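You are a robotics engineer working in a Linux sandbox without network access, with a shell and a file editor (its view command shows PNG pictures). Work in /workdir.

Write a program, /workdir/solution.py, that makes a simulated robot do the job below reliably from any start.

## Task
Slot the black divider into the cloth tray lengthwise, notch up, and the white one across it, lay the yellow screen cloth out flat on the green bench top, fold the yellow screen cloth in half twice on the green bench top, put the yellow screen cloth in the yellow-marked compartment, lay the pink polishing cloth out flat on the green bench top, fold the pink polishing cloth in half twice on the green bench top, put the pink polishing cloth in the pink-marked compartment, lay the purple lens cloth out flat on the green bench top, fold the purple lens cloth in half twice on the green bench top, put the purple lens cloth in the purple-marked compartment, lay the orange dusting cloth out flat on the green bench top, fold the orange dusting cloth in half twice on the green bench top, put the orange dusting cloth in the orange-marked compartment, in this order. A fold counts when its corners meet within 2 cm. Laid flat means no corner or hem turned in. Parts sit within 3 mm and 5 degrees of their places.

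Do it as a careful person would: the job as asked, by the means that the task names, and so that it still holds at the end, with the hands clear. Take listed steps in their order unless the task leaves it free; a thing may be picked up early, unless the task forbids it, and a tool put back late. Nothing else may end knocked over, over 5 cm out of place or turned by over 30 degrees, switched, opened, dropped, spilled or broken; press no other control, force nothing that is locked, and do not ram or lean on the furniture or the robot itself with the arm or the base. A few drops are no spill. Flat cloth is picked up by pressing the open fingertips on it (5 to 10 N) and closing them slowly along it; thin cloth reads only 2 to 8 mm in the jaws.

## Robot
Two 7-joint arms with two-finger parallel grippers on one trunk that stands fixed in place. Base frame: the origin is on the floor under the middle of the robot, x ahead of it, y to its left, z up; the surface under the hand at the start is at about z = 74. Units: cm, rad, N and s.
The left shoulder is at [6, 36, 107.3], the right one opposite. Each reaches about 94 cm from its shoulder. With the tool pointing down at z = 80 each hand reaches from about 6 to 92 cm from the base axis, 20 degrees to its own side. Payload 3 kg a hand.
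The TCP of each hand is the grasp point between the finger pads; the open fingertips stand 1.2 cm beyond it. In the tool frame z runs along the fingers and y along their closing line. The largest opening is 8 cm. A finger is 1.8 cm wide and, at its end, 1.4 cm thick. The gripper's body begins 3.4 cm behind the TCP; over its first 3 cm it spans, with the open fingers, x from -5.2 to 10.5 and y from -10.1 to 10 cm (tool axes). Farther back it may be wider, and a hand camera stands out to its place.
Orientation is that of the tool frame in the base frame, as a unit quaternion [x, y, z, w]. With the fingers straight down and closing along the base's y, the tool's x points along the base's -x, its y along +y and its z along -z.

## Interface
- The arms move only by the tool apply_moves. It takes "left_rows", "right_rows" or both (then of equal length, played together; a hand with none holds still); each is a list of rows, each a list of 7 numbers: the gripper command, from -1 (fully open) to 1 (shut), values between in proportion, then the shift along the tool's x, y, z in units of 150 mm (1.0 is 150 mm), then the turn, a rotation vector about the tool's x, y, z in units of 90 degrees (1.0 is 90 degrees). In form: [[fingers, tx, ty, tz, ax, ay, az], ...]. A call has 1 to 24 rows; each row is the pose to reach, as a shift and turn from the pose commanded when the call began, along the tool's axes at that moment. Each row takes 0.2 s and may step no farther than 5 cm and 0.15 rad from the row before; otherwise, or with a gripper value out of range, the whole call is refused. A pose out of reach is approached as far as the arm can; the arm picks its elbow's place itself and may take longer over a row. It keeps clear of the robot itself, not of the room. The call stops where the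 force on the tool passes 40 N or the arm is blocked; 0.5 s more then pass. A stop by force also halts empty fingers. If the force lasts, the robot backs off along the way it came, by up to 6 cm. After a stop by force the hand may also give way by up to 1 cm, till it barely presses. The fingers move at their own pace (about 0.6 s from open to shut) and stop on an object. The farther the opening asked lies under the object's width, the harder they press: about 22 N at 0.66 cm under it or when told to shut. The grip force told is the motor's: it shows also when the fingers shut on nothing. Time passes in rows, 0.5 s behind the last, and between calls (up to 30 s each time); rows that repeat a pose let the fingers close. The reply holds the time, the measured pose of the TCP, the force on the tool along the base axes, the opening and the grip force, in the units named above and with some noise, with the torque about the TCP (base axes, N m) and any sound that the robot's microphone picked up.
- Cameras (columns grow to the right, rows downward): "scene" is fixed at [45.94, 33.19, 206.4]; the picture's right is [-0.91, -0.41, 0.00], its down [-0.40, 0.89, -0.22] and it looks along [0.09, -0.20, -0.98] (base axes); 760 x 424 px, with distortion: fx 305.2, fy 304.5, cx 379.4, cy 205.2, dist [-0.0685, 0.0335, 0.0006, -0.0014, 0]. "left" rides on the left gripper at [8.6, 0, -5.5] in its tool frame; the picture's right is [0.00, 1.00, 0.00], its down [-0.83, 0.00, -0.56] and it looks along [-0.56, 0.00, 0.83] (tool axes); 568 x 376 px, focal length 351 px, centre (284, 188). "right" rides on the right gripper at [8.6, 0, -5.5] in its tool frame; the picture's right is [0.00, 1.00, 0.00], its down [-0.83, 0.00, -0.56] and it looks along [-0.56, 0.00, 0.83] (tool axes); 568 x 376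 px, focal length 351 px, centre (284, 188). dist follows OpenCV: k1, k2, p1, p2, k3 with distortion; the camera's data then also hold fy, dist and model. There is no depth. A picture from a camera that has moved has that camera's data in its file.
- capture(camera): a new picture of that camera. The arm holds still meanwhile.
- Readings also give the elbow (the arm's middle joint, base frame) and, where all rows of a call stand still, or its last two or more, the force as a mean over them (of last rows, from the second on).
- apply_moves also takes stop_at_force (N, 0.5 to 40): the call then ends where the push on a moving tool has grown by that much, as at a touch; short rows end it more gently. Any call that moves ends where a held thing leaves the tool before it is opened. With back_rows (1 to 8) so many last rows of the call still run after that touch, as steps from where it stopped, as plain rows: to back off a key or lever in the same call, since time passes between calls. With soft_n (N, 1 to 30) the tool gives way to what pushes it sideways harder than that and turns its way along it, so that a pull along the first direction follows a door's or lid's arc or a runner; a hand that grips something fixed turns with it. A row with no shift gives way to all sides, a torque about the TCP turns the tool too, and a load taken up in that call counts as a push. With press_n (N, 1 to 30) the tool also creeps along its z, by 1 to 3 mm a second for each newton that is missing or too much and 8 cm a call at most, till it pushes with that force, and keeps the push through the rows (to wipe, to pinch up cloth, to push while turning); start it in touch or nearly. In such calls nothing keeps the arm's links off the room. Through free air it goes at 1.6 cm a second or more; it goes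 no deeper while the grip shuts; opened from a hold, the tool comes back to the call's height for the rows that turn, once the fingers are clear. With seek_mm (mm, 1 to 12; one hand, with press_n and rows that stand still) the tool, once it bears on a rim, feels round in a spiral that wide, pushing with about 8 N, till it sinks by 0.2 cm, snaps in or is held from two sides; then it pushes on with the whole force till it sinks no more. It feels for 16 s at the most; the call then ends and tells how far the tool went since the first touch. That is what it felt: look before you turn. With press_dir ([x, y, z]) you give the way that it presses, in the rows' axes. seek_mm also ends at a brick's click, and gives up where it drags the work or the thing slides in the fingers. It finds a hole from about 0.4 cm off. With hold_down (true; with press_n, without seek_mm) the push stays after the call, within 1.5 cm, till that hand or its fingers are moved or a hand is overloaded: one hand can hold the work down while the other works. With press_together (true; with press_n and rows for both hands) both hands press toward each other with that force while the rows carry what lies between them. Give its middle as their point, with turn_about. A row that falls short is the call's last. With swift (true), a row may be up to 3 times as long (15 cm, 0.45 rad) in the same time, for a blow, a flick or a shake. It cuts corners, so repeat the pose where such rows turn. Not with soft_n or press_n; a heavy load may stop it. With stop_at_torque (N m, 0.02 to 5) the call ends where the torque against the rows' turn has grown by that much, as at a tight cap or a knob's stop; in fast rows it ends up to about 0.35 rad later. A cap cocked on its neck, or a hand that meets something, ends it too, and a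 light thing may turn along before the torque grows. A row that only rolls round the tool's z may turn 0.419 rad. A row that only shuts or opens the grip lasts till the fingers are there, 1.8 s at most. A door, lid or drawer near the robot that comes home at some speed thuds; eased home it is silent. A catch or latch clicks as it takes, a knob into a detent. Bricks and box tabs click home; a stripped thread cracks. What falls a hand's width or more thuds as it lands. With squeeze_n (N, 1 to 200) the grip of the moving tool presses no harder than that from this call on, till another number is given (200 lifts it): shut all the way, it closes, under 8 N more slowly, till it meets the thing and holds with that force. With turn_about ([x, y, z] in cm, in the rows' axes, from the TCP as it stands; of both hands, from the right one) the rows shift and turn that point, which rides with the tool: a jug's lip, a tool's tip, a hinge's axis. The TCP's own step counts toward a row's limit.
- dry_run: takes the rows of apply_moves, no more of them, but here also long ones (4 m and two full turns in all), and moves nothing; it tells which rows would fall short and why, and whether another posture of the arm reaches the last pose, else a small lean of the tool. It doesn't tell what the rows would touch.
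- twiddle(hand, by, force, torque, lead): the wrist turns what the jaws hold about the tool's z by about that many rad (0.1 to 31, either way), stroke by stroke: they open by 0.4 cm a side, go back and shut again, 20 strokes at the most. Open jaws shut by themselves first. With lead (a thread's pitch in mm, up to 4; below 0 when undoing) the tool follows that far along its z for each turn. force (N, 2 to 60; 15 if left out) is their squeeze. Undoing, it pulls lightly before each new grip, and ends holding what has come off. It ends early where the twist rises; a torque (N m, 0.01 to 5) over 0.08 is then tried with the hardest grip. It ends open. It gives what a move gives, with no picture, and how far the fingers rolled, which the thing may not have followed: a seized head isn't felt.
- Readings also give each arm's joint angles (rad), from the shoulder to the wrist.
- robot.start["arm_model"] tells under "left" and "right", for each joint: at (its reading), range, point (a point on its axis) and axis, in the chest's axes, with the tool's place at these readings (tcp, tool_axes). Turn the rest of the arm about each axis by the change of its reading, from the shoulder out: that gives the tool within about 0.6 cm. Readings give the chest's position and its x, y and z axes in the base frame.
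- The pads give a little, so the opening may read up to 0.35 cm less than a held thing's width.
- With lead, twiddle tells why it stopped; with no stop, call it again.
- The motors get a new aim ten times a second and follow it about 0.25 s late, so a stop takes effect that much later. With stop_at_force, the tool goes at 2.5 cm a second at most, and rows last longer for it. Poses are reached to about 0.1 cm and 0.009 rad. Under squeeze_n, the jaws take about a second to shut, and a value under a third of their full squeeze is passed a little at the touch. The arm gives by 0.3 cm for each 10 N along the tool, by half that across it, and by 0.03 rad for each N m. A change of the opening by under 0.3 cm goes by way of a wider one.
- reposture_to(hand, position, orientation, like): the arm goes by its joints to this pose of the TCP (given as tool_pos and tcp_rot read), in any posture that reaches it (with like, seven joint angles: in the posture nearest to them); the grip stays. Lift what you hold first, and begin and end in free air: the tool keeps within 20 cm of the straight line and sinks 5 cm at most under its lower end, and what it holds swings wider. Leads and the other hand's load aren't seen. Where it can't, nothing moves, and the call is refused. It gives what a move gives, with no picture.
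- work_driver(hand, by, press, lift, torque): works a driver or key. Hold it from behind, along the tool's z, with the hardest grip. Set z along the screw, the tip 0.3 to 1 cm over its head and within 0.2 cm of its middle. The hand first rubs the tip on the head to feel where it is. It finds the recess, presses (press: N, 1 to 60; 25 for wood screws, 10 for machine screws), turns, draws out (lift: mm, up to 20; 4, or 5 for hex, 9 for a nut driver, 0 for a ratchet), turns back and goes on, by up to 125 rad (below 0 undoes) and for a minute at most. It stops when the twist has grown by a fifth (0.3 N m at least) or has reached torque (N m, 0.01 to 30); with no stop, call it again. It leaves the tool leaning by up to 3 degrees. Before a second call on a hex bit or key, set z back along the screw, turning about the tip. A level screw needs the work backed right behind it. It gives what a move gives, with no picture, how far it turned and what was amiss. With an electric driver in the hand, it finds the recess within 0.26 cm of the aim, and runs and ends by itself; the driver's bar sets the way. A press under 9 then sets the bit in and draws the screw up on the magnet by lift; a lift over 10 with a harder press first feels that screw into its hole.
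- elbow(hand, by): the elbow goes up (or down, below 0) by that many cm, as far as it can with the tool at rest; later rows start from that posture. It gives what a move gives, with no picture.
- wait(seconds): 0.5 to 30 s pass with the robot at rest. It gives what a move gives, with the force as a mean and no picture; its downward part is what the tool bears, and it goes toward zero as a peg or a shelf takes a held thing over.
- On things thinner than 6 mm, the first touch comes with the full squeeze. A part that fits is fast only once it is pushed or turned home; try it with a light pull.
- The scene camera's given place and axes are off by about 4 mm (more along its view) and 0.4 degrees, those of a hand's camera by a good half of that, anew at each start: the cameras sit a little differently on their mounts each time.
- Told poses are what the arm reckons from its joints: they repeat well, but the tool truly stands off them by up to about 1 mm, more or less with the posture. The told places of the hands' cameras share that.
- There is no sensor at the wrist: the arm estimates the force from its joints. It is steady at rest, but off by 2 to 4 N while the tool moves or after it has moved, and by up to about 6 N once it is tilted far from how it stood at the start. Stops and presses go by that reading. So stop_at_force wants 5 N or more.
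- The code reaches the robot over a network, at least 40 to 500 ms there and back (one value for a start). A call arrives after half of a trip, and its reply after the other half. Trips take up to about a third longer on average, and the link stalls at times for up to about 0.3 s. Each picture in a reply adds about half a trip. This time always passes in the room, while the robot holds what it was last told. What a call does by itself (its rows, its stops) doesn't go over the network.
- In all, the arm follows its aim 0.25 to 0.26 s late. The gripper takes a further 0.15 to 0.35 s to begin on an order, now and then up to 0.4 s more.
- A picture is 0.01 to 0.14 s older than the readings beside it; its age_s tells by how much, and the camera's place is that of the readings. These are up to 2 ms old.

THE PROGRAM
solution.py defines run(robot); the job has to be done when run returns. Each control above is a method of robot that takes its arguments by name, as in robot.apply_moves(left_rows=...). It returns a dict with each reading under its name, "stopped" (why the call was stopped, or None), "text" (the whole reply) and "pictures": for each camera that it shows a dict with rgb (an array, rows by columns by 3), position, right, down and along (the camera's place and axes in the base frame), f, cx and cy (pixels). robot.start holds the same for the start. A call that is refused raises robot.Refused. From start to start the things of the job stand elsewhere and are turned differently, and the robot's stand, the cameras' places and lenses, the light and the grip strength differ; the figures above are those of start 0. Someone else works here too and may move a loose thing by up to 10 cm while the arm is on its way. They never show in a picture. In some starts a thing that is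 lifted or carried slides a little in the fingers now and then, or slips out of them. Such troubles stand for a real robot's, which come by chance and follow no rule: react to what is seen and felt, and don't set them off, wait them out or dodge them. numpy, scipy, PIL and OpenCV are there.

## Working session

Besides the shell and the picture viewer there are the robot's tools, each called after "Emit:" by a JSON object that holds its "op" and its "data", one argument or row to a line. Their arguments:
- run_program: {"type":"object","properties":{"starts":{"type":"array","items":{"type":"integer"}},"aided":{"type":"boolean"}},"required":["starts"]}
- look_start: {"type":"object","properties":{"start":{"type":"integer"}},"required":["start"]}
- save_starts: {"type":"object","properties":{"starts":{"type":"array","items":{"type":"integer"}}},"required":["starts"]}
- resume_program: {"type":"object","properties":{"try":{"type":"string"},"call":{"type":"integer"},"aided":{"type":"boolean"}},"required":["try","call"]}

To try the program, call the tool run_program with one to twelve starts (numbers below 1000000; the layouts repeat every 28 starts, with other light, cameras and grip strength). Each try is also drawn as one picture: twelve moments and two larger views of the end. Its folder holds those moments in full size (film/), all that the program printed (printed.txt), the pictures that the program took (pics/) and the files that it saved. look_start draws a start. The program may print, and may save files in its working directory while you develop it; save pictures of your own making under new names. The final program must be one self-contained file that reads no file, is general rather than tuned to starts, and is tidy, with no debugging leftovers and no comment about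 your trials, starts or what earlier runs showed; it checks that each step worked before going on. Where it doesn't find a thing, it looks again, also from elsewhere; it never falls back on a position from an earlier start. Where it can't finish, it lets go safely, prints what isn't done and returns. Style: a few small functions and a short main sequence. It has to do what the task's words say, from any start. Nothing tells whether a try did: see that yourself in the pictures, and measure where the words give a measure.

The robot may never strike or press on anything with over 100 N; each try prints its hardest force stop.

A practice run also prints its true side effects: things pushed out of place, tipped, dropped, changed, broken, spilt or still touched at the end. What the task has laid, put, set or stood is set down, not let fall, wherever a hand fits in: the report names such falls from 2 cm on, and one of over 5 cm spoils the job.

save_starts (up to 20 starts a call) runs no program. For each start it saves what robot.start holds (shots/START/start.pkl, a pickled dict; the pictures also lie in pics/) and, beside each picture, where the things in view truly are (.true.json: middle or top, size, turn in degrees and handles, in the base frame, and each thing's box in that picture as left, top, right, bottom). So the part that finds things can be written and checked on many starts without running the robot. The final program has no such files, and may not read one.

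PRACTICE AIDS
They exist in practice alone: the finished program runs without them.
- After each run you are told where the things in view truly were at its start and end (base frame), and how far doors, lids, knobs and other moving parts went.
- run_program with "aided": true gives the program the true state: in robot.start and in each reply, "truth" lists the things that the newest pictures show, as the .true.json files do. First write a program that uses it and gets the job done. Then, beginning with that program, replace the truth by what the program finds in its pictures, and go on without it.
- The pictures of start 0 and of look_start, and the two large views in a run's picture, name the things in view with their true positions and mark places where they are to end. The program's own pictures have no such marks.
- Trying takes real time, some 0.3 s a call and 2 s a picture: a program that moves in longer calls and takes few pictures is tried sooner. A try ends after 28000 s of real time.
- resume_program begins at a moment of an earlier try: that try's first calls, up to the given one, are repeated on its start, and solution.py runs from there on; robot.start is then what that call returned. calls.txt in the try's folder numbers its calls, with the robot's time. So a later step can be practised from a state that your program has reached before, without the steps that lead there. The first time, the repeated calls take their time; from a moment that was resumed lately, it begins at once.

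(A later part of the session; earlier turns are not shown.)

```bash
cd /workdir && cat src/3_tray.py
```

```text
# ------------------------------------------------------- tray and dividers

# Length, direction in the tray and height of the notch's middle over the lower edge.
DIVIDERS = {"black": (34.2, 0, 2.7), "white": (32.2, 90, 0.7)}
DIVIDER_HEIGHT = 3.4
STAND_Z = BENCH_Z + 0.8
GRIP_HEIGHT = 2.2
GRIP_OFFSET = 4.0


def resting(hand):
    return pose((44, 38) if hand == "left" else (44, -60), 106, -60 * SIDE[hand], 0, 0, 8)


def look_at(rig, hand, xy, turn=0, distance=50):
    """Picture of a place on the bench, from as nearly above as the arm reaches."""
    xy = np.array(xy, float)
    pitch = np.interp(reach(hand, xy), [45, 85], [-25, 8])
    view = view_pose(np.append(xy, BENCH_Z), distance, bearing(hand, xy) + turn, pitch)
    rig.move({hand: [view], OTHER[hand]: [resting(OTHER[hand])]})
    rig.raise_elbows()
    return rig.look(hand)


def tray_pose(marks):
    """Middle of the tray and the direction of its long side."""
    corners = np.array(list(marks.values()))
    spokes = sorted(corners - corners.mean(axis=0), key=heading)
    sides = spokes[0] + spokes[1], spokes[1] + spokes[2]
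    long_side, short_side = sorted(sides, key=norm, reverse=True)
    angle = heading(long_side)
    return corners.mean(axis=0), angle + wrap(heading(short_side) - angle, 90) / 2


class Site:
    """Where things on the bench were last seen."""

    def __init__(self, marks):
        self.marks = marks
        self.stands = {}
        self.right_edge = self.tray[1] - 24

    @property
    def tray(self):
        return tray_pose(self.marks)[0]

    @property
    def stand(self):
        return np.mean([middle for middle, _ in self.stands.values()] or [self.tray + [24, 25]], axis=0)

    @property
    def work(self):
        """Middle of the free patch of bench beside the tray."""
        return np.array([48, max(self.tray[1] + 38, 0)])

    def hazards(self):
        """Points along the walls and bars that a finger must not come down on."""
        run = np.linspace(-17, 17, 35)[:, None]
        angle = tray_pose(self.marks)[1]
        walls = [(self.tray + offset * towards(side + 90), side) for side in (angle, angle + 90) for offset in (-17, 0, 17)]
        return np.vstack([middle + run * towards(side) for middle, side in walls + list(self.stands.values())])


def find_marks(rig, hand, known=None):
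    """All four marks of the tray. Once their pattern is known, seeing two of them is enough."""
    guess = tray_pose(known)[0] if known else (45, -30)
    places = [guess, (45, -42), (45, -18), (58, -30)]
    for attempt in range(8):
        seen = see_marks(look_at(rig, hand, places.pop(0), (0, 20, -20)[attempt % 3] - 20 * (hand == "left")))
        log("   marks", seen)  #dbg
        if len(seen) == len(COLOURS):
            return seen
        if known and seen and all(norm(seen[colour] - known[colour]) < 0.5 for colour in seen) and len(seen) == 1:
            return known
        if known and len(seen) > 1:
            before, now = (np.array([marks[colour] for colour in seen]) for marks in (known, seen))
            angle = heading(now[-1] - now[0]) - heading(before[-1] - before[0])
            return {colour: now.mean(axis=0) + turned(xy - before.mean(axis=0), angle) for colour, xy in known.items()}
        places.insert(0 if seen else len(places), np.mean(list(seen.values()), axis=0) if seen else guess)
    raise Mishap("the tray was not found")


def calibrate(rig, hand, tray):
    """Find how the hand's camera really sits, from the tray's marks seen from several sides."""
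    pictures = [look_at(rig, hand, tray, turn, distance) for turn, distance in ((50, 52), (0, 42), (-50, 52))]
    sights = [(picture, COLOURS.index(colour), project(picture, np.array([[*xy, TRAY_FLOOR_Z]])))
              for picture in pictures for colour, xy in see_marks(picture).items()]

    def misfit(unknown):
        marks = np.column_stack([tray + unknown[6:].reshape(4, 2), [TRAY_FLOOR_Z] * 4])
        misses = [project(remounted(picture, unknown[:6]), marks[[mark]]) - pixel for picture, mark, pixel in sights]
        return np.append(misses, 1.5 * unknown[:6])

    rig.mount[hand] = rig.mount[hand] + least_squares(misfit, np.zeros(14)).x[:6]
    fit = least_squares(misfit, np.zeros(14)); log("calib", hand, len(sights), fit.x[:6], "rms", fit.fun[:-6].std().round(2), "tray", tray + fit.x[6:].reshape(4, 2).mean(0))  #dbg


def find_divider(rig, hand, shade, guess):
    """Middle and direction of a divider in its stand, with its notch the right way up."""
    length, _, notch_height = DIVIDERS[shade]
    for place in (guess, (68, -20), (68, 5), (55, -5)):
        picture = look_at(rig, hand, place, -bearing(hand, np.array(place)) / 2)
        for closer in range(4):
            bars = [bar for bar in see_bars(picture, shade, STAND_Z + DIVIDER_HEIGHT) if bar[2] < length + 2]
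            log("   bars", shade, bars)  #dbg
            if not bars:
                break
            middle, angle, seen = max(bars, key=lambda bar: bar[2])
            if closer and seen > length / 2 and norm(middle - place) < 3:
                notch = see_notch(picture, middle, angle, STAND_Z + notch_height)
                if notch is not None:
                    return notch, angle
            place = middle
            rig.move({hand: [view_pose(np.append(place, STAND_Z + 3), 33 + closer, wrap(angle + 90, 180), 2 * closer)]})
            picture = rig.look(hand)
    raise Mishap(f"the {shade} divider was not found")


def divider_grip(hand, middle, angle):
    """Where and at what yaw a hand holds a divider, clear of the notch."""
    facing = bearing(hand, middle) - 20 * SIDE[hand]
    yaw = facing + wrap(angle - facing, 180)
    return middle - GRIP_OFFSET * towards(yaw), yaw


def take_divider(rig, hand, middle, angle):
    xy, yaw = divider_grip(hand, middle, angle)
    rig.move({hand: [pose(xy - 3 * unit(xy - SHOULDER[hand]), BENCH_Z + 14, yaw, 0, 0, 3), pose(xy, STAND_Z + 5.5)]})
    if not rig.move({hand: [pose(z=STAND_Z + GRIP_HEIGHT)]}, stop_at_force=8):
        rig.move({hand: [pose(gap=1), pose(gap=0)]}, hold=1)
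    rig.move({hand: [pose(z=STAND_Z + GRIP_HEIGHT + 2), pose(z=TRAY_RIM_Z + 7)]}, pace=2)
    log("  took", rig.width(hand))  #dbg
    if not rig.holds(hand):
        raise Mishap("the divider was missed")


def insert_divider(rig, hand, middle, angle):
    """Dip the far end into its slot, slide it up to the wall, then lower the near end."""
    xy, yaw = divider_grip(hand, middle, angle)
    ahead, rim = towards(yaw), TRAY_RIM_Z + GRIP_HEIGHT
    rig.move({hand: [pose(xy, rim + 7, yaw, 0), pose(xy - 0.35 * ahead, rim + 2.5, pitch=-3.5)]}, pace=3.5)
    thing(rig, hand, "over")  #dbg
    if not rig.move({hand: [pose(z=rim - 0.2)]}, stop_at_force=8):
        thing(rig, hand, "dipped")  #dbg
        rig.move({hand: [pose(xy + 0.2 * ahead), pose(), pose(z=rim - 0.7, pitch=-1), pose(z=rim - 1.1, pitch=0), pose(xy)]})
        thing(rig, hand, "level")  #dbg
        rig.move({hand: [pose(z=TRAY_FLOOR_Z + GRIP_HEIGHT - 0.1)]}, pace=0.3, stop_at_force=8)
    thing(rig, hand, "down")  #dbg
    return rig.place(hand)[2] < TRAY_FLOOR_Z + GRIP_HEIGHT + 0.8


def press_home(rig, hand):
    """Let go of a divider, press on its top edge and tell whether it stands on the tray's floor."""
    top = TRAY_FLOOR_Z + DIVIDER_HEIGHT + TOUCH_Z - BENCH_Z
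    rig.move({hand: [pose(gap=2), pose(), pose(z=top + 1.2), pose(), pose(gap=0)]}, pace=2)
    touched = rig.move({hand: [pose(z=top - 0.6)]}, pace=0.2, stop_at_force=7)
    height = rig.place(hand)[2] - top
    thing(rig, hand, f"pressed {touched} {height:.2f}")  #dbg
    rig.move({hand: [pose(z=top + 8), pose(gap=8)]})
    return touched and abs(height) < 0.2


def fit_divider(rig, site, shade):
    middle, angle = site.stands[shade] = find_divider(rig, "right", shade, site.stand)
    hand = min(SIDE, key=lambda hand: max(reach(hand, middle), reach(hand, site.tray)))
    if hand == "left":
        middle, angle = find_divider(rig, hand, shade, middle)
    divider_error(rig, hand, shade, middle, angle)  #dbg
    take_divider(rig, hand, middle, angle)
    thing(rig, hand, "lifted")  #dbg
    site.marks = find_marks(rig, hand, site.marks)
    tray, tray_angle = tray_pose(site.marks)
    log("  tray", tray, tray_angle)  #dbg
    if not (insert_divider(rig, hand, tray, tray_angle + DIVIDERS[shade][1]) and press_home(rig, hand)):
        raise Mishap(f"the {shade} divider did not go home")
```

```bash
cd /workdir && cat src/4_cloth.py
```

```text
# ----------------------------------------------------------- handling cloth

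CLOTH_SIDE = 25.0
FOLDED_SIDE = 12.8
SOFT_GRIP = 0.03
FINGER_THICKNESS = 1.4
LEFTWARD = np.array([0.0, 1.0])
STRIP_ANGLE = -18


def facing(hand):
    """The yaw at which a hand faces the other one."""
    return -90 * SIDE[hand]


def pair(left, right, lean=3, gap=None):
    """Waypoints at which two hands, facing each other, touch the bench."""
    yaw = wrap(heading(right - left) + 135) - 135
    return {"left": pose(left, TOUCH_Z, yaw, lean, 0, gap), "right": pose(right, TOUCH_Z, yaw + 180, lean, 0, gap)}


def abreast(middle, span, ahead=0):
    """Waypoints of two hands side by side, with their line square to a direction."""
    return pair(middle + span / 2 * towards(ahead + 90), middle - span / 2 * towards(ahead + 90))


def carry(rig, spots, onward, steps, **options):
    """Move hands in steps from their spots, each step as (run, rise) or (run, rise, opening)."""
    rig.move({hand: [pose(spot[:2] + run * onward, spot[2] + rise, *spot[3:6], *gap) for run, rise, *gap in steps]
              for hand, spot in spots.items()}, **options)


def pinch(rig, spots, height=0.6, inward=np.zeros(2), thickness=0.0):
    """Feel down from a height till the open fingertips bear on cloth, then close them slowly along it.

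    At an edge, the inner finger stays where it is on the cloth while the outer one scrapes along the bench.
    """
    def closing(spot, gap):
        roll = min(thickness / (gap + FINGER_THICKNESS), 0.14)
        slide = inward * ((spot[6] - gap) / 2 - 1.2 * roll)
        return spot + [*slide, height - roll * gap / 2, 0, 0, np.degrees(roll) * towards(spot[3] + 90) @ inward, gap - spot[6]]

    above = {hand: closing(spot, spot[6]) for hand, spot in spots.items()}
    rig.move({hand: [spot + [*(-back * towards(spot[3])), rise, 0, 0, 0, 0] for back, rise in ((4, 12), (0, 4), (0, 1), (0, 0))]
              for hand, spot in above.items()})
    for hand in spots:
        rig.move({hand: [pose(z=TOUCH_Z - 0.4)]}, pace=0.08, stop_at_force=5)
    sunk = {hand: spot[2] - rig.place(hand)[2] for hand, spot in above.items()}
    touched = [float(rig.place(h)[2]) for h in spots]  #dbg
    for press in (0.17, 0.1, 0.03, -0.05):
        opening = max(rig.width(hand) for hand in spots)
        gaps = np.linspace(opening, SOFT_GRIP, int(opening / 0.36) + 2)
        ways = {hand: [np.append(closing(spot, late)[:6] - [0, 0, sunk[hand] + press, 0, 0, 0], gap)
                       for late, gap in zip([opening, *gaps], [*gaps, SOFT_GRIP])] for hand, spot in spots.items()}
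        with suppress(Mishap):
            rig.move(ways, hold=1)
            break
    log("   pinch", rig.state["t"], press, touched, [(rig.state[h + "_force"][2], rig.width(h)) for h in spots])  #dbg


def check_grip(rig, *hands):
    grips(rig, hands)  #dbg
    if not all(rig.holds(hand) for hand in hands):
        raise Mishap("the cloth is not in the fingers")


def stroke_off(rig, spots, onward, height, length):
    """Open the fingers and stroke the edge that they held flat."""
    opening = [(0, height, 1), (0, height, 2), (0.5, height, 3), (1, height, 4), (1.5, height), (2, height)]
    carry(rig, spots, onward, opening + [(length, height), (length, height), (length, 6)], pace=1.2)


def depth_in(outline, xy):
    """How far a point lies inside an outline; negative outside."""
    return cv2.pointPolygonTest(outline, (float(xy[0]), float(xy[1])), True)


def find_cloth(rig, site, colour):
    """Outline of a cloth wherever it lies, and those of the other cloths around it."""
    for hand, near in (("left", (11, 66)), ("left", (19, 60)), ("left", (0, 40)), ("right", (0, 5)), ("right", (25, 15))):
        if hand == "left":
            rig.move({hand: [view_pose(np.append(site.tray + near, BENCH_Z), 54, -10, -25)], "right": [resting("right")]})
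            rig.raise_elbows()
        picture = rig.look(hand) if hand == "left" else look_at(rig, hand, site.tray + near)
        outlines = {tint: see_cloth(picture, tint) for tint in COLOURS}
        outlines = {tint: outline for tint, outline in outlines.items()
                    if outline is not None and middle_of(outline)[1] > site.right_edge}
        if colour in outlines:
            return outlines.pop(colour), list(outlines.values())
    raise Mishap(f"the {colour} cloth was not found")


def pick_up(rig, site, colour):
    """Lift a cloth, however it lies, by a spot clear of other things; returns the hand that holds it."""
    outline, others = find_cloth(rig, site, colour)
    hazards = site.hazards()

    def drawback(hand, xy):
        crowding = sum(max(0, 6 + depth_in(other, xy)) for other in others) + 3 * max(0, 7 - norm(hazards - xy).min())
        strain = max(0, abs(reach(hand, xy) - 54) - 22) + 2 * (hand == "right")
        return norm(xy - site.work) + 5 * (2 * max(0, 3.5 - depth_in(outline, xy)) + crowding + strain)

    grid = middle_of(outline) + np.mgrid[-14:14:0.7, -14:14:0.7].reshape(2, -1).T
    hand, spot = min(((hand, xy) for hand in SIDE for xy in grid), key=lambda choice: drawback(*choice))
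    pinch(rig, {hand: pose(spot, TOUCH_Z, 0, 0, 0, 5.5)}, height=1.4)
    rig.move({hand: [pose(z=BENCH_Z + 10), pose(spot + 4 * unit(site.work - spot), BENCH_Z + 33)]}, pace=3.5)
    check_grip(rig, hand)
    return hand


def put_down(rig, hand, place):
    """Lower a hanging cloth into a heap on the bench."""
    rig.move({hand: [pose(place), pose(z=BENCH_Z + 5)]}, pace=4)
    rig.move({hand: [pose(gap=8), pose(), pose(), pose(z=BENCH_Z + 14), pose(place - [8, 0], BENCH_Z + 28)]})


# ------------------------------------------------- opening a cloth in the air

HANG_AXIS = np.array([50.0, 0.0])
HANG_Z = BENCH_Z + 51
VIEW_DISTANCE = 34
VIEW_TURNS = (-68, -23, 22, 67)


def approach_yaw(hand):
    return -102 * SIDE[hand]


def hanging_mask(picture, colour):
    """The hanging cloth, without things of its colour on the bench behind it."""
    mask = tint_mask(picture, colour, against_grey=True)
    pixels = np.argwhere(mask)
    mask[tuple(pixels[unit(rays(picture, pixels[:, ::-1]))[:, 2] < -0.11].T)] = 0
    blobs = sorted(contours(mask), key=cv2.contourArea)
    if not blobs or cv2.contourArea(blobs[-1]) < 1500:
        raise Mishap("no cloth hangs from the hand")
    return cv2.drawContours(np.zeros_like(mask), blobs[-1:], 0, 1, -1)


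def beside(picture, mask, points):
    """How far points show outside a mask: once with height counting much, once hardly."""
    pixels = project(picture, points).T[::-1]
    return np.array([map_coordinates(distance_transform_edt(mask == 0, sampling=(weight, 1)), pixels, order=0, cval=999)
                     for weight in (4, 0.15)]) * VIEW_DISTANCE / picture["f"]


def hanging_shape(rig, holder, colour):
    """Turn the cloth before the other hand's camera and carve its lower part out of space.

    Returns points measured from the grip, and the margin that the cloth's sway added to them.
    """
    viewer, grip = OTHER[holder], np.append(HANG_AXIS, HANG_Z)

    def misses(points, turn, level):
        view = view_pose(grip + [0, 0, level + 8], VIEW_DISTANCE, approach_yaw(viewer), 70)
        rig.move({holder: [pose(HANG_AXIS, HANG_Z, facing(holder) + turn, 0, 0)], viewer: [view]}, smooth=True, hold=1)
        picture = rig.look(viewer)
        keep_view(rig, holder, picture, turn)  #dbg
        return beside(picture, hanging_mask(picture, colour), grip + turned(points, turn))

    plane = turned(np.mgrid[0:1, -15:15:0.3, -37:-3:0.3].reshape(3, -1).T, approach_yaw(viewer) - VIEW_TURNS[0])
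    low = np.min(plane[:, 2] + 3 * misses(plane, VIEW_TURNS[0], -31)[0])
    space = np.mgrid[-13:13:0.3, -13:13:0.3, low - 7:low + 11:0.3].reshape(3, -1).T
    strict, loose = np.sort([misses(space, turn, low) for turn in VIEW_TURNS], axis=0).swapaxes(0, 1)
    miss = np.maximum(strict[-2], loose[-1])  # a tip seen edge-on may be missing from one view
    margin = miss[np.argmin(space[:, 2] + 3 * miss)] + 0.3
    if margin > 3:
        raise Mishap("the hanging cloth cannot be made out")
    return space[miss < margin], margin


def corner_hold(shape):
    """The lowest corner of a hanging shape and the side from which it is easiest to reach."""
    tip = shape[shape[:, 2].argmin()]
    tip = shape[(norm(shape - tip) < 1.8) & (shape[:, 2] < tip[2] + 1.3)].mean(axis=0)
    spot = np.append(tip[:2], shape[:, 2].min() + 1.4)
    around = (shape - spot)[shape[:, 2] < spot[2] + 6, :2]
    return spot, {side: np.max(around @ towards(side)) for side in range(0, 360, 10)}


def hem_holds(shape, margin):
    """The two places where the hems rise from the lowest corner, each with the side it faces."""
    level = shape[:, 2].min() + 5
    cut = shape[np.abs(shape[:, 2] - level) < 0.2, :2]
    across = np.linalg.svd(cut - cut.mean(axis=0), full_matrices=False)[2][0]
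    holds = []
    for out in (across, -across):
        extent = cut @ out
        end = cut[extent > extent.max() - 2].mean(axis=0)
        holds.append((np.append(end + (extent.max() - margin - 1.2 - end @ out) * out, level), heading(out)))
    return holds


def turn_for(holder, side):
    """How far the holder must turn to show a side of the cloth to the other hand."""
    return wrap(approach_yaw(OTHER[holder]) + 180 - side)


def take_hanging(rig, holder, spot, side):
    """Close the free hand, held level, on a spot of the hanging cloth."""
    taker, turn = OTHER[holder], turn_for(holder, side)
    xy, z = HANG_AXIS + turned(spot[:2], turn), HANG_Z + spot[2]
    yaw = approach_yaw(taker)
    back = pose(xy - 10 * towards(yaw), z - 1, yaw, 85, 0, 6)
    rig.move({holder: [pose(yaw=facing(holder) + turn)], taker: [back]}, smooth=True, hold=6)
    aim_error(rig, taker, np.append(xy, z), turn)  #dbg
    rig.move({taker: [pose(xy - 4 * towards(yaw)), pose(xy, z), pose(), pose(gap=3), pose(gap=0)]}, pace=2, hold=3)
    grips(rig, [taker])  #dbg
    if not rig.holds(taker):
        rig.move({taker: [pose(gap=8), back]})
    return rig.holds(taker)


def level_hands(rig, holder, span, z, pitch):
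    """Swing the two grips side by side."""
    taker = OTHER[holder]
    start = {hand: rig.measured(hand) for hand in SIDE}
    middle, apart = (rig.place(holder) + rig.place(taker)) / 2, rig.place(holder) - rig.place(taker)
    ways = {holder: [], taker: []}
    for share in (0.25, 0.5, 0.75, 1):
        half = unit(unit(apart) * (1 - share) + [0, SIDE[holder] * share, 0]) * (norm(apart) * (1 - share) + span * share) / 2
        for hand, sign in ((holder, 1), (taker, -1)):
            place = middle * (1 - share) + np.append(HANG_AXIS, z) * share + sign * half
            yaw = np.interp(share, [0, 0.6], [start[hand][3], facing(hand)])
            ways[hand].append(pose(place, place[2], yaw, start[hand][4] * (1 - share) + pitch * share, 0))
    rig.move(ways, pace=4.2)


def hand_over(rig, holder):
    taker = OTHER[holder]
    level_hands(rig, holder, min(norm(rig.place(holder) - rig.place(taker)) - 0.5, 13), HANG_Z - 9, 45)
    check_grip(rig, taker)
    away = HANG_AXIS + [0, 24 * SIDE[holder]]
    rig.move({holder: [pose(gap=8), pose(), pose(), pose(away), pose(z=HANG_Z - 20, yaw=approach_yaw(holder), pitch=60)],
              taker: [pose(), pose(), pose(), pose(z=HANG_Z - 4), pose(HANG_AXIS, HANG_Z, facing(taker) - 30, 0)]})


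def swing_round(rig, spots, onward, run, rise):
    """Bring the hands to a step from their spots, keeping the cloth between them stretched."""
    start = {hand: rig.measured(hand) for hand in SIDE}
    span = norm(start["left"][:2] - start["right"][:2])
    ways = {hand: [] for hand in SIDE}
    for share in np.linspace(0, 1, 5)[1:]:
        now = {hand: start[hand] + share * (spot + [*(run * onward), rise, 0, 0, 0, 0] - start[hand])
               for hand, spot in spots.items()}
        middle = (now["left"][:2] + now["right"][:2]) / 2
        for hand, spot in now.items():
            ways[hand].append(pose(middle + span / 2 * unit(spot[:2] - middle), *spot[2:6]))
    rig.move(ways, smooth=True, hold=3)
    check_grip(rig, *SIDE)


def lay_down(rig, place, span, ahead, stroke):
    """Draw a cloth that hangs between the hands onto the bench, backward, till the hands are at a place."""
    spots, onward = abreast(place, span, ahead), -towards(ahead)
    swing_round(rig, spots, onward, -23, 27)
    corners(rig, "hanging")  #dbg
    carry(rig, spots, onward, [(-22.5, 22), (-17.5, 17), (-3.5, 2.8), (0, 0.6)], pace=2.5)
    stroke_off(rig, spots, onward, 0.45, stroke)


def open_in_air(rig, site, colour):
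    """Regrip till the cloth hangs by a corner, take a far hem too and lay it down with one fold left in it."""
    if pick_up(rig, site, colour) == "right":
        put_down(rig, "right", site.work + 6 * LEFTWARD)
        return
    rig.move({"left": [pose(), pose(HANG_AXIS, HANG_Z, facing("left") - 40)],
              "right": [pose((55, -42), 104, 100, 0), pose((55, -30), 104, approach_yaw("right"), 55)]})
    holder = "left"
    for _ in range(7):
        shape, margin = hanging_shape(rig, holder, colour)
        log("  hang", holder, "t", rig.state["t"], "low", shape[:, 2].min().round(1), "margin", margin)  #dbg
        if shape[:, 2].min() > -1.15 * CLOTH_SIDE:
            spot, bulk = corner_hold(shape)
            side = min(bulk, key=lambda side: max(bulk[side], 2.5) + (turn_for(holder, side) / 75) ** 2)
            if take_hanging(rig, holder, spot, side):
                hand_over(rig, holder)
                holder = OTHER[holder]
        elif take_hanging(rig, holder, *min(hem_holds(shape, margin), key=lambda hold: abs(turn_for(holder, hold[1])))):
            span = norm(rig.place("left") - rig.place("right")) + 0.5
            level_hands(rig, holder, span, HANG_Z - 17, 15)
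            lay_down(rig, site.work + [-2, 2], span, 18 * SIDE[holder], stroke=4)
            return
    raise Mishap("the cloth would not open")


# --------------------------------------------------- flattening and folding

def survey(rig, site, colour, place):
    """Outline of the cloth in the work area, seen from above a place."""
    rig.move({"left": [pose(z=BENCH_Z + 14, gap=8), view_pose(np.append(place, BENCH_Z), 45, -90, -28)],
              "right": [pose(rig.place("right")[:2] - 8 * LEFTWARD, BENCH_Z + 14, gap=8),
                        pose(site.work - [5, 34], BENCH_Z + 22, 45, 0, 0)]})
    rig.raise_elbows()
    picture = rig.look("left")
    outline = see_cloth(picture, colour)
    keep_survey(rig, picture, outline, site.work)  #dbg
    if outline is None:
        raise Mishap(f"the {colour} cloth is not in the work area")
    return outline


def misshape(outline, width, length):
    """How far, at worst, an outline is from a full rectangle of a size."""
    box = see_rectangle(outline)
    sides = norm(box - np.roll(box, -1, axis=0))
    blunt = max(-depth_in(outline, corner) for corner in box)
    ragged = max(abs(depth_in(np.float32(box), xy)) for xy in outline)
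    log("  shape", sides, "blunt %.2f ragged %.2f" % (blunt, ragged))  #dbg
    return max(blunt, ragged, *np.abs(np.sort(sides) - [width, width, length, length]))


def far_hem(outline):
    """Left and right corner of a straight, square hem on the far side of an outline, or None."""
    found = []
    tips = see_corners(outline)
    for right, ahead, back in tips:
        for left, on, behind in tips:
            along = heading(left - right)
            bends = np.array([heading(ahead), heading(-behind), heading(back) - 90, heading(on) - 90]) - along
            awkward = max(0, abs(wrap(along - 95)) - 40)
            found.append((abs(norm(left - right) - CLOTH_SIDE + 0.5) + np.abs(wrap(bends)).sum() / 12 + awkward / 4, left, right))
    flaw, left, right = min(found, key=lambda hem: hem[0], default=(np.inf,) * 3)
    log("  hem flaw", np.round(flaw, 1), left, right)  #dbg
    return (left, right) if flaw < 9 else None


def lay_by_hem(rig, site, left, right):
    """Lift a cloth by both corners of its far hem, turn it over and draw it out flat."""
    along = unit(right - left)
    inward = turned(along, -90)
    spots = pair(left + 1.7 * along + 1.2 * inward, right - 1.7 * along + 1.2 * inward, gap=4)
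    pinch(rig, spots, 0.8, inward, thickness=0.15)
    carry(rig, spots, inward, [(2.5, 3)], pace=1.5)
    check_grip(rig, *SIDE)
    carry(rig, spots, inward, [(8, CLOTH_SIDE + 3)], pace=3.5)
    lay_down(rig, site.work - [7.5, 0], norm(right - left) - 3.4, 0, stroke=6.5)


def lay_flat(rig, site, colour):
    """Spread a cloth out in the work area; returns its outline."""
    open_in_air(rig, site, colour)
    for relays_left in (3, 2, 1, 0):
        outline = survey(rig, site, colour, site.work)
        if cv2.contourArea(outline) > 0.93 * CLOTH_SIDE ** 2 and misshape(outline, CLOTH_SIDE, CLOTH_SIDE) < 1.1:
            return outline
        hem = far_hem(outline)
        if hem is None or not relays_left:
            raise Mishap("the cloth does not lie flat")
        lay_by_hem(rig, site, *hem)


def fold_first(rig, site, colour, outline):
    """Lift the flat cloth by the middles of two hems and draw it down doubled; returns its new outline."""
    near_left, near_right, far_right, far_left = see_rectangle(outline)
    left, right = (near_left + far_left) / 2, (near_right + far_right) / 2
    spots = pair(left + 1.75 * unit(right - left), right + 1.75 * unit(left - right), gap=7.7)
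    onward = towards(STRIP_ANGLE + 90)
    pinch(rig, spots)
    carry(rig, spots, onward, [(0, 3)], pace=1.5)
    check_grip(rig, *SIDE)
    carry(rig, spots, onward, [(0, 14)], pace=2)
    ends = abreast(site.work + 3 * onward, norm(right - left) - 3.5, STRIP_ANGLE + 90)
    swing_round(rig, ends, onward, -15, 14)
    carry(rig, ends, onward, [(-15, 11), (-13, 8.5), (-9, 6.8), (-5.5, 4.5), (-2, 2.2), (0, 1)], pace=2)
    carry(rig, ends, onward, [(0, 1, 2), (0, 1, 4), (0, 1), (0, 1), (1.5, 2.5), (3, 5)])
    NOW["tag"] = "f1"  #dbg
    outline = survey(rig, site, colour, site.work)
    if misshape(outline, FOLDED_SIDE, CLOTH_SIDE) > 1.1:
        raise Mishap("the first fold is uneven")
    return outline


def covered(picture, colour, places):
    """Whether cloth shows at most of some places on the bench."""
    pixels = project(picture, np.column_stack([places, np.full(len(places), BENCH_Z + 0.2)]))
    return map_coordinates(tint_mask(picture, colour), pixels.T[::-1], order=0).mean() > 0.5


def take_end(rig, colour, outline, bite):
    """Pinch both corners of the doubled cloth's far end; returns the grips if no layer stayed behind."""
    near_left, near_right, far_right, far_left = see_rectangle(outline, STRIP_ANGLE)
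    inward, across = unit(near_left + near_right - far_left - far_right), unit(far_left - far_right)
    crease, hems = far_left - 2.2 * across + bite * inward, far_right + 2 * across + bite * inward
    gap = bite + 0.8
    pinch(rig, pair(crease - gap / 2 * inward, hems - gap / 2 * inward, 18, gap), 1.0, inward, thickness=0.33)
    grips_at = pair(crease, hems, 18)
    carry(rig, grips_at, inward, [(1.5, 3)], pace=1.5)
    stayed = covered(rig.look("right"), colour, [far_right + a * across + b * inward for a in (1.5, 2, 2.5) for b in (1.5, 2)])
    shot(rig, "left", "end"); shot(rig, "right", "end"); log("   stayed", stayed); grips(rig, SIDE); corners(rig, "end")  #dbg
    if not stayed and all(rig.holds(hand) for hand in SIDE):
        return grips_at
    carry(rig, grips_at, inward, [(-0.5, 0.9)], pace=1.5)
    stroke_off(rig, grips_at, -inward, 0.9, 3)
    return None


def fold_second(rig, site, colour, outline):
    """Fold the far end of the doubled cloth onto the near one; returns its new outline."""
    for bite in (3.5, 3.9, 3.7):
        spots = take_end(rig, colour, outline, bite)
        if spots:
            break
        outline = survey(rig, site, colour, middle_of(outline))
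    else:
        raise Mishap("the lower layer was not caught")
    near_left, near_right, far_right, far_left = see_rectangle(outline, STRIP_ANGLE)
    over = (near_left + near_right - far_left - far_right) / 2
    run = norm(over) - 2 * bite - TUNE("short", 2.5)
    carry(rig, spots, unit(over), [(0.3 * run, 6), (0.55 * run, 6.5), (0.8 * run, 4.6), (run - 0.4, 2.2), (run, 1.1)], pace=2)
    check_grip(rig, *SIDE)
    stroke_off(rig, dict(rig.aim), unit(over), 1.1, 8.2)
    NOW["tag"] = "f2"  #dbg
    outline = survey(rig, site, colour, middle_of(outline) + over / 4)
    corners(rig, "f2")  #dbg
    if misshape(outline, FOLDED_SIDE, FOLDED_SIDE) > 1.1:
        raise Mishap("the second fold is uneven")
    return outline


def stow(rig, site, colour, outline):
    """Take the folded cloth by its thick crease and draw it over a wall down into its compartment."""
    site.marks = find_marks(rig, "right", site.marks)
    near_left, near_right, far_right, far_left = see_rectangle(outline, STRIP_ANGLE)
    inward = unit(near_left + near_right - far_left - far_right)
    bite, gap = TUNE("bite", 2.7), 4.0
    spot = pose((far_left + far_right) / 2 + (bite - gap / 2) * inward, TOUCH_Z, heading(-inward) + 90, -8, 0, gap)
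    pinch(rig, {"right": spot}, 1.3, inward, thickness=0.6)
    carry(rig, {"right": spot}, inward, [(3, 3), (6, 12), (6, 17)], pace=2.5)
    check_grip(rig, "right")
    shot(rig, "right", "up"); corners(rig, "up")  #dbg
    angle = wrap(tray_pose(site.marks)[1], 90)
    onward = towards(angle - 90)
    end = {"right": pose(site.marks[colour] + (FOLDED_SIDE / 2 - bite) * onward, TOUCH_Z + 0.4, angle, -8, 0)}
    carry(rig, end, onward, [(-14, 16)], smooth=True, hold=2)
    check_grip(rig, "right")
    carry(rig, end, onward, [(-14, 12.5), (-9, 11), (-5, 8), (-2, 5), (0, 2.2), (0, 1.2)], pace=1.5)
    shot(rig, "right", "in"); corners(rig, "in")  #dbg
    carry(rig, end, onward, [(0, 1.2, 1), (0, 1.2, 2), (0, 1.2), (0.3, 1.5), (1, 3), (2, 4.5), (2, 12)], pace=2)
    place = site.marks[colour]
    rig.move({"right": [view_pose(np.append(place, TRAY_FLOOR_Z), 38, 60, -30)]})
    picture = rig.look("right")
    outline = see_cloth(picture, colour, TRAY_FLOOR_Z + 0.8)
    NOW["tag"] = "in"; keep_survey(rig, picture, outline, place); corners(rig, "stowed")  #dbg
    if outline is None or norm(middle_of(outline) - place) > 2.5 or misshape(outline, FOLDED_SIDE, FOLDED_SIDE) > 1.5:
        raise Mishap("the cloth does not lie folded in its compartment")


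def set_down(rig, site):
    """Lower whatever cloth the hands hold onto the work area, open them and lift them clear."""
    keeper = max(SIDE, key=lambda hand: rig.holds(hand) * rig.place(hand)[2])
    if rig.holds(keeper) and rig.place(keeper)[2] > BENCH_Z + 5:
        free = OTHER[keeper]
        away = rig.place(free)[:2] - 10 * towards(rig.aim[free][3])
        rig.move({free: [pose(gap=8), pose(), pose(), pose(away, max(rig.place(free)[2], BENCH_Z + 22)), resting(free)]})
        rig.move({keeper: [pose(z=max(rig.place(keeper)[2] - 15, BENCH_Z + 18), pitch=0, roll=0)]})
        put_down(rig, keeper, site.work + 6 * LEFTWARD)
    rig.move({hand: [pose(gap=4), pose(), pose(), pose(z=max(rig.place(hand)[2], BENCH_Z + 16)),
                     pose(rig.place(hand)[:2] + 10 * SIDE[hand] * LEFTWARD), resting(hand)] for hand in SIDE})
```

```bash
cd /workdir && cat src/5_main.py src/9_dbg.py; cat dev/build.sh dev/m1.py dev/m2.py dev/trial.py dev/setup57.py dev/last.sh dev/sum.sh dev/ed.py
```

```text
# ------------------------------------------------------------------ the job

def clear_work_area(rig, site):
    """The orange cloth comes last but lies in the way: heap it at the back of the bench."""
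    for shade in DIVIDERS:
        site.stands[shade] = find_divider(rig, "right", shade, site.stand)
    put_down(rig, pick_up(rig, site, "orange"), site.tray + [35, 65])


def do_cloth(rig, site, colour):
    NOW.update(col=colour, tag="lay")  #dbg
    outline = lay_flat(rig, site, colour)
    outline = fold_first(rig, site, colour, outline)
    outline = fold_second(rig, site, colour, outline)
    stow(rig, site, colour, outline)


def persist(step, rig, site, *what, tries=6):
    """Do a step, starting it afresh after each mishap."""
    for tries_left in reversed(range(TUNE("tries", tries))):
        try:
            return step(rig, site, *what)
        except Mishap as mishap:
            log("MISHAP", rig.state["t"], what, mishap)  #dbg
            set_down(rig, site)
            if not tries_left:
                raise


def run(robot):
    rig = Rig(robot)
    steps = [(fit_divider, shade, "divider") for shade in DIVIDERS] + [(do_cloth, colour, "cloth") for colour in COLOURS]
    steps = steps[:TUNE("steps", 6)]  #dbg
    try:
        site = Site(find_marks(rig, "right"))
        for hand in ("right", "left"):
            calibrate(rig, hand, site.tray)
        log("MOUNT", {h: m.round(3).tolist() for h, m in rig.mount.items()})  #dbg
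        persist(clear_work_area, rig, site)
        while steps:
            persist(steps[0][0], rig, site, steps[0][1])
            log("DONE", steps[0][1], rig.state["t"])  #dbg
            steps.pop(0)
        rig.move({hand: [resting(hand)] for hand in SIDE})
    except Mishap as mishap:
        print(f"Stopped because {mishap}. Not done:", ", ".join(f"the {name} {kind}" for _, name, kind in steps))
import pickle, traceback
np.set_printoptions(precision=2, suppress=True, linewidth=220, legacy='1.25')
NOW = dict(col='orange', shade='black', tag='', tune={}); REC = []; VIEWS = []
def log(*a):
    with open('log.txt', 'a') as f: print(*[round(float(x), 2) if isinstance(x, (float, np.floating)) else x for x in a], file=f)
def TUNE(k, v): return NOW['tune'].get(k, v)
def truth(rig, key, field='centre'):
    for t in rig.state.get('truth', []):
        if t['name'].startswith(key) and field in t: return t
def tc(rig): return truth(rig, NOW['col'], 'own_corners')
def trace(rig, tracks, options):
    s = rig.state
    miss = {h: float(norm(rig.place(h) - t[-1, :3])) for h, t in tracks.items()}
    with open('trace.txt', 'a') as f:
        print(s['t'], *[f"{h[0]} {rig.measured(h)} F{np.array(s[h+'_force'])} q{np.array(s[h+'_joint angles'])}" for h in tracks], options, s['stopped'] or '', file=f)
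    if not options and not s['stopped'] and (max(miss.values()) > 0.6): log('   !!', s['t'], miss, (s['stopped'] or '')[:100])
    for l in s['text'].split('\n'):
        if 'sound' in l.lower() or 'heard' in l.lower(): log('   SOUND', s['t'], l[:100])
def thing(rig, hand, tag):
    t = truth(rig, NOW['shade']); y = truth(rig, 'cloth tray')
    log('   ', tag, rig.state['t'], rig.place(hand), 'F', np.array(rig.state[hand + '_force']), t and (t['centre'], t.get('yaw'), t.get('tilt')), y and y['centre'][:2])
def divider_error(rig, hand, shade, middle, angle):
    NOW['shade'] = shade; t = truth(rig, shade)
    log('divider', shade, hand, middle, angle, t and turned(middle - t['centre'][:2], -t['yaw']))
def grips(rig, hands):
    t = tc(rig); out = []
    for h in hands:
        d = (np.array(t['own_corners']) - rig.place(h)) @ rig.axes(h) if t else np.zeros((1, 3))
        out += [rig.width(h), d[np.argmin(norm(d))].round(1)]
    log('   grips', *out)
def corners(rig, tag):
    t = tc(rig)
    if t: log('   corners', tag, t['own_corners'])
def aim_error(rig, hand, p, turn):
    t = tc(rig)
    if t:
        c = np.array(t['own_corners']); log('   aim turn', round(turn), 'corner', ((c - p) @ rig.axes(hand))[np.argmin(norm(c - p))].round(1), 'drops', np.sort(HANG_Z - c[:, 2]))
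def small(p): return dict(p, rgb=cv2.imencode('.png', p['rgb'])[1])
def keep_view(rig, holder, picture, turn):
    t = tc(rig)
    with open('views.pkl', 'ab') as f: pickle.dump(dict(pic=small(picture), turn=turn, holder=holder, col=NOW['col'], t=rig.state['t'], corners=t and t['own_corners']), f)
def spread_of(t):
    c = np.array(t['own_corners']); return np.sort(norm(c[:, None] - c)[np.triu_indices(4, 1)]).round(1)
def keep_survey(rig, picture, outline, work):
    t = tc(rig)
    with open('rec.pkl', 'ab') as f: pickle.dump(dict(pic=small(picture), truth=t, col=NOW['col'], tag=NOW['tag'], W=work, t=rig.state['t']), f)
    log(' survey', NOW['col'], NOW['tag'], 't', rig.state['t'], 'area', outline is not None and round(cv2.contourArea(outline)), t and (t['lies_open'], t['top_z']), t and spread_of(t))


N = [0]
def shot(rig, hand, name):
    p = rig.look(hand); N[0] += 1; im = p['rgb'][::-1, ::-1, ::-1][:260, 84:484]
    cv2.imwrite(f'x_{N[0]:02d}{hand[0]}{name}.png', cv2.resize(np.clip(im * (110 / im.mean()), 0, 255).astype(np.uint8), None, fx=.5, fy=.5, interpolation=cv2.INTER_AREA))
_run = run
def run(robot):
    try: _run(robot)
    except Exception: log(traceback.format_exc())
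#!/bin/bash
cd /workdir; cat src/[1-8]*.py src/9_dbg.py $1 > solution.py; python3 -m py_compile solution.py && wc -l solution.py
NOW['tune'].update(steps=3, tries=2)
def setup(robot, colour='yellow', off=0):
    rig = Rig(robot); NOW['col'] = colour
    rig.mount = {h: np.array(m) for h, m in {'left': [-0.117, 0.039, 0.052, -0.169, 0.196, -0.032], 'right': [-0.017, 0.028, -0.062, 0.098, -0.296, 0.011]}.items()}
    return rig, Site(dict(zip(COLOURS, np.array([45, -31 + off]) + np.array([[-8.7, 8.2], [8.7, 8.2], [-8.7, -8.2], [8.7, -8.2]]))))
def trial(rig, corner, inward, across, lean, thickness, bite, press, back=True):
    gap = bite + .8; xy = corner + 2 * across + (bite - gap / 2) * inward
    spot = pose(xy, TOUCH_Z, heading(across), lean, 0, gap)
    def closing(g):
        roll = min(thickness / (g + FINGER_THICKNESS), 0.14)
        slide = inward * ((gap - g) / 2 - 1.2 * roll)
        return spot + [*slide, 1 - roll * g / 2, 0, 0, np.degrees(roll) * towards(spot[3] + 90) @ inward, g - gap]
    a = closing(gap)
    rig.move({'right': [a + [0, 0, r, 0, 0, 0, 0] for r in (4, 1, 0)]})
    rig.move({'right': [pose(z=TOUCH_Z - 0.4)]}, pace=0.08, stop_at_force=5)
    z0 = rig.place('right')[2]; sunk = a[2] - z0; F = []
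    gaps = np.linspace(gap, SOFT_GRIP, int(gap / 0.36) + 2)
    way = [np.append(closing(late)[:6] - [0, 0, sunk + press, 0, 0, 0], g) for late, g in zip([gap, *gaps], [*gaps, SOFT_GRIP])]
    n = len(way)
    for part in [way[int(n * a):int(n * b)] for a, b in ((0, .3), (.3, .5), (.5, .7), (.7, .85), (.85, 1))]:
        try: rig.move({'right': part})
        except Mishap: F.append('stop')
        F.append(rig.state['right_force'][2])
        shot(rig, 'right', '')
    g = {'right': pose(corner + 2 * across + bite * inward, TOUCH_Z, heading(across), lean, 0)}
    carry(rig, g, inward, [(1, 2.5)], pace=1.5); shot(rig, 'right', 'up')
    c = np.array(tc(rig)['own_corners']); d = (c - rig.place('right')) @ rig.axes('right')
    log((lean, thickness, bite, press), 'touch', z0, F, 'w', rig.width('right'), d[np.argsort(norm(d))[:2]].round(1).tolist())
    carry(rig, g, inward, [(-0.5, 0.7)], pace=1.5)
    carry(rig, g, inward, [(-.5, .7, 2), (-.5, .7, 4), (-.5, 8)])
def run(robot):
    rig, site = setup(robot)
    try:
        nl, nr, fr, fl = see_rectangle(see_cloth(rig.look('left'), 'yellow'), -18)
        rig.move({'left': [resting('left')]})
        rig.move({'right': [pose((57, 0), TOUCH_Z + 8, 72, 0, 0, 4)]})
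        trial(rig, fr, unit(nr - fr), unit(fl - fr), 0, .5, 6.5, .1)
        trial(rig, nr, unit(fr - nr), unit(nl - nr), 18, .4, 5.2, .1)
    except Exception: log(traceback.format_exc())
def trial(rig, corner, inward, across, lean, thickness, bite, press, back=True):
    gap = bite + .8; xy = corner + 2 * across + (bite - gap / 2) * inward
    spot = pose(xy, TOUCH_Z, heading(across), lean, 0, gap)
    def closing(g):
        roll = min(thickness / (g + FINGER_THICKNESS), 0.14)
        slide = inward * ((gap - g) / 2 - 1.2 * roll)
        return spot + [*slide, 1 - roll * g / 2, 0, 0, np.degrees(roll) * towards(spot[3] + 90) @ inward, g - gap]
    a = closing(gap)
    rig.move({'right': [a + [0, 0, r, 0, 0, 0, 0] for r in (4, 1, 0)]})
    rig.move({'right': [pose(z=TOUCH_Z - 0.4)]}, pace=0.08, stop_at_force=5)
    z0 = rig.place('right')[2]; sunk = a[2] - z0; F = []
    gaps = np.linspace(gap, SOFT_GRIP, int(gap / 0.36) + 2)
    way = [np.append(closing(late)[:6] - [0, 0, sunk + press, 0, 0, 0], g) for late, g in zip([gap, *gaps], [*gaps, SOFT_GRIP])]
    n = len(way)
    for part in [way[int(n * a):int(n * b)] for a, b in ((0, .3), (.3, .5), (.5, .7), (.7, .85), (.85, 1))]:
        try: rig.move({'right': part})
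        except Mishap: F.append('stop')
        F.append(rig.state['right_force'][2])
        shot(rig, 'right', '')
    g = {'right': pose(corner + 2 * across + bite * inward, TOUCH_Z, heading(across), lean, 0)}
    carry(rig, g, inward, [(1, 2.5)], pace=1.5); shot(rig, 'right', 'up')
    c = np.array(tc(rig)['own_corners']); d = (c - rig.place('right')) @ rig.axes('right')
    log((lean, thickness, bite, press), 'touch', z0, F, 'w', rig.width('right'), d[np.argsort(norm(d))[:2]].round(1).tolist())
    carry(rig, g, inward, [(-0.5, 0.7)], pace=1.5)
    carry(rig, g, inward, [(-.5, .7, 2), (-.5, .7, 4), (-.5, 8)])
def setup(robot, colour='yellow', off=0):
    rig = Rig(robot); NOW['col'] = colour
    rig.mount = {h: np.array(m) for h, m in {'left': [-0.117, 0.039, 0.052, -0.169, 0.196, -0.032], 'right': [-0.017, 0.028, -0.062, 0.098, -0.296, 0.011]}.items()}
    return rig, Site(dict(zip(COLOURS, np.array([45, -31 + off]) + np.array([[-8.7, 8.2], [8.7, 8.2], [-8.7, -8.2], [8.7, -8.2]]))))
#!/bin/bash
# show the log and pictures of the newest resume
cd /workdir; d=$(ls -d runs/* | tail -1); cat $d/log.txt
rm -f view/b.png; python3 dev/showrec.py 5 0.16 all $d; python3 dev/mont.py view/b.png ${1:-5} 1 $d/x_*.png 2>/dev/null
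python3 - <<'P'
import os,cv2,numpy as np
a=[cv2.imread(f'/workdir/view/{n}.png') for n in "ab" if os.path.exists(f"/workdir/view/{n}.png")]; w=max(i.shape[1] for i in a)
cv2.imwrite('/workdir/view/a.png',np.vstack([cv2.copyMakeBorder(i,0,0,0,w-i.shape[1],0) for i in a]))
P
#!/bin/bash
# one-line-per-event summary of a batch: dev/sum.sh 030 [regex]
cd /workdir; for d in runs/$1_*; do echo "== ${d#runs/}"; grep -E "${2:-MISHAP|DONE|survey|Error|Refused|!!|SOUND|elbow}" $d/log.txt | cut -c1-${3:-130}; done
import re
C,V,T,L,M,D=['/workdir/src/'+n+'.py' for n in ('1_core','2_vision','3_tray','4_cloth','5_main','9_dbg')]
def sub(f,a,b,n=1):
    s=open(f).read(); assert a in s,(f,a); open(f,'w').write(s.replace(a,b) if n==0 else s.replace(a,b,n))
def func(f,name,new):
    s=open(f).read(); m=re.search(r'^def '+name+r'\(.*?(?=^\n\n|\Z)',s,re.S|re.M); assert m,name
    open(f,'w').write(s[:m.start()]+new.lstrip('\n')+s[m.end()+(0 if new else 2):])
```

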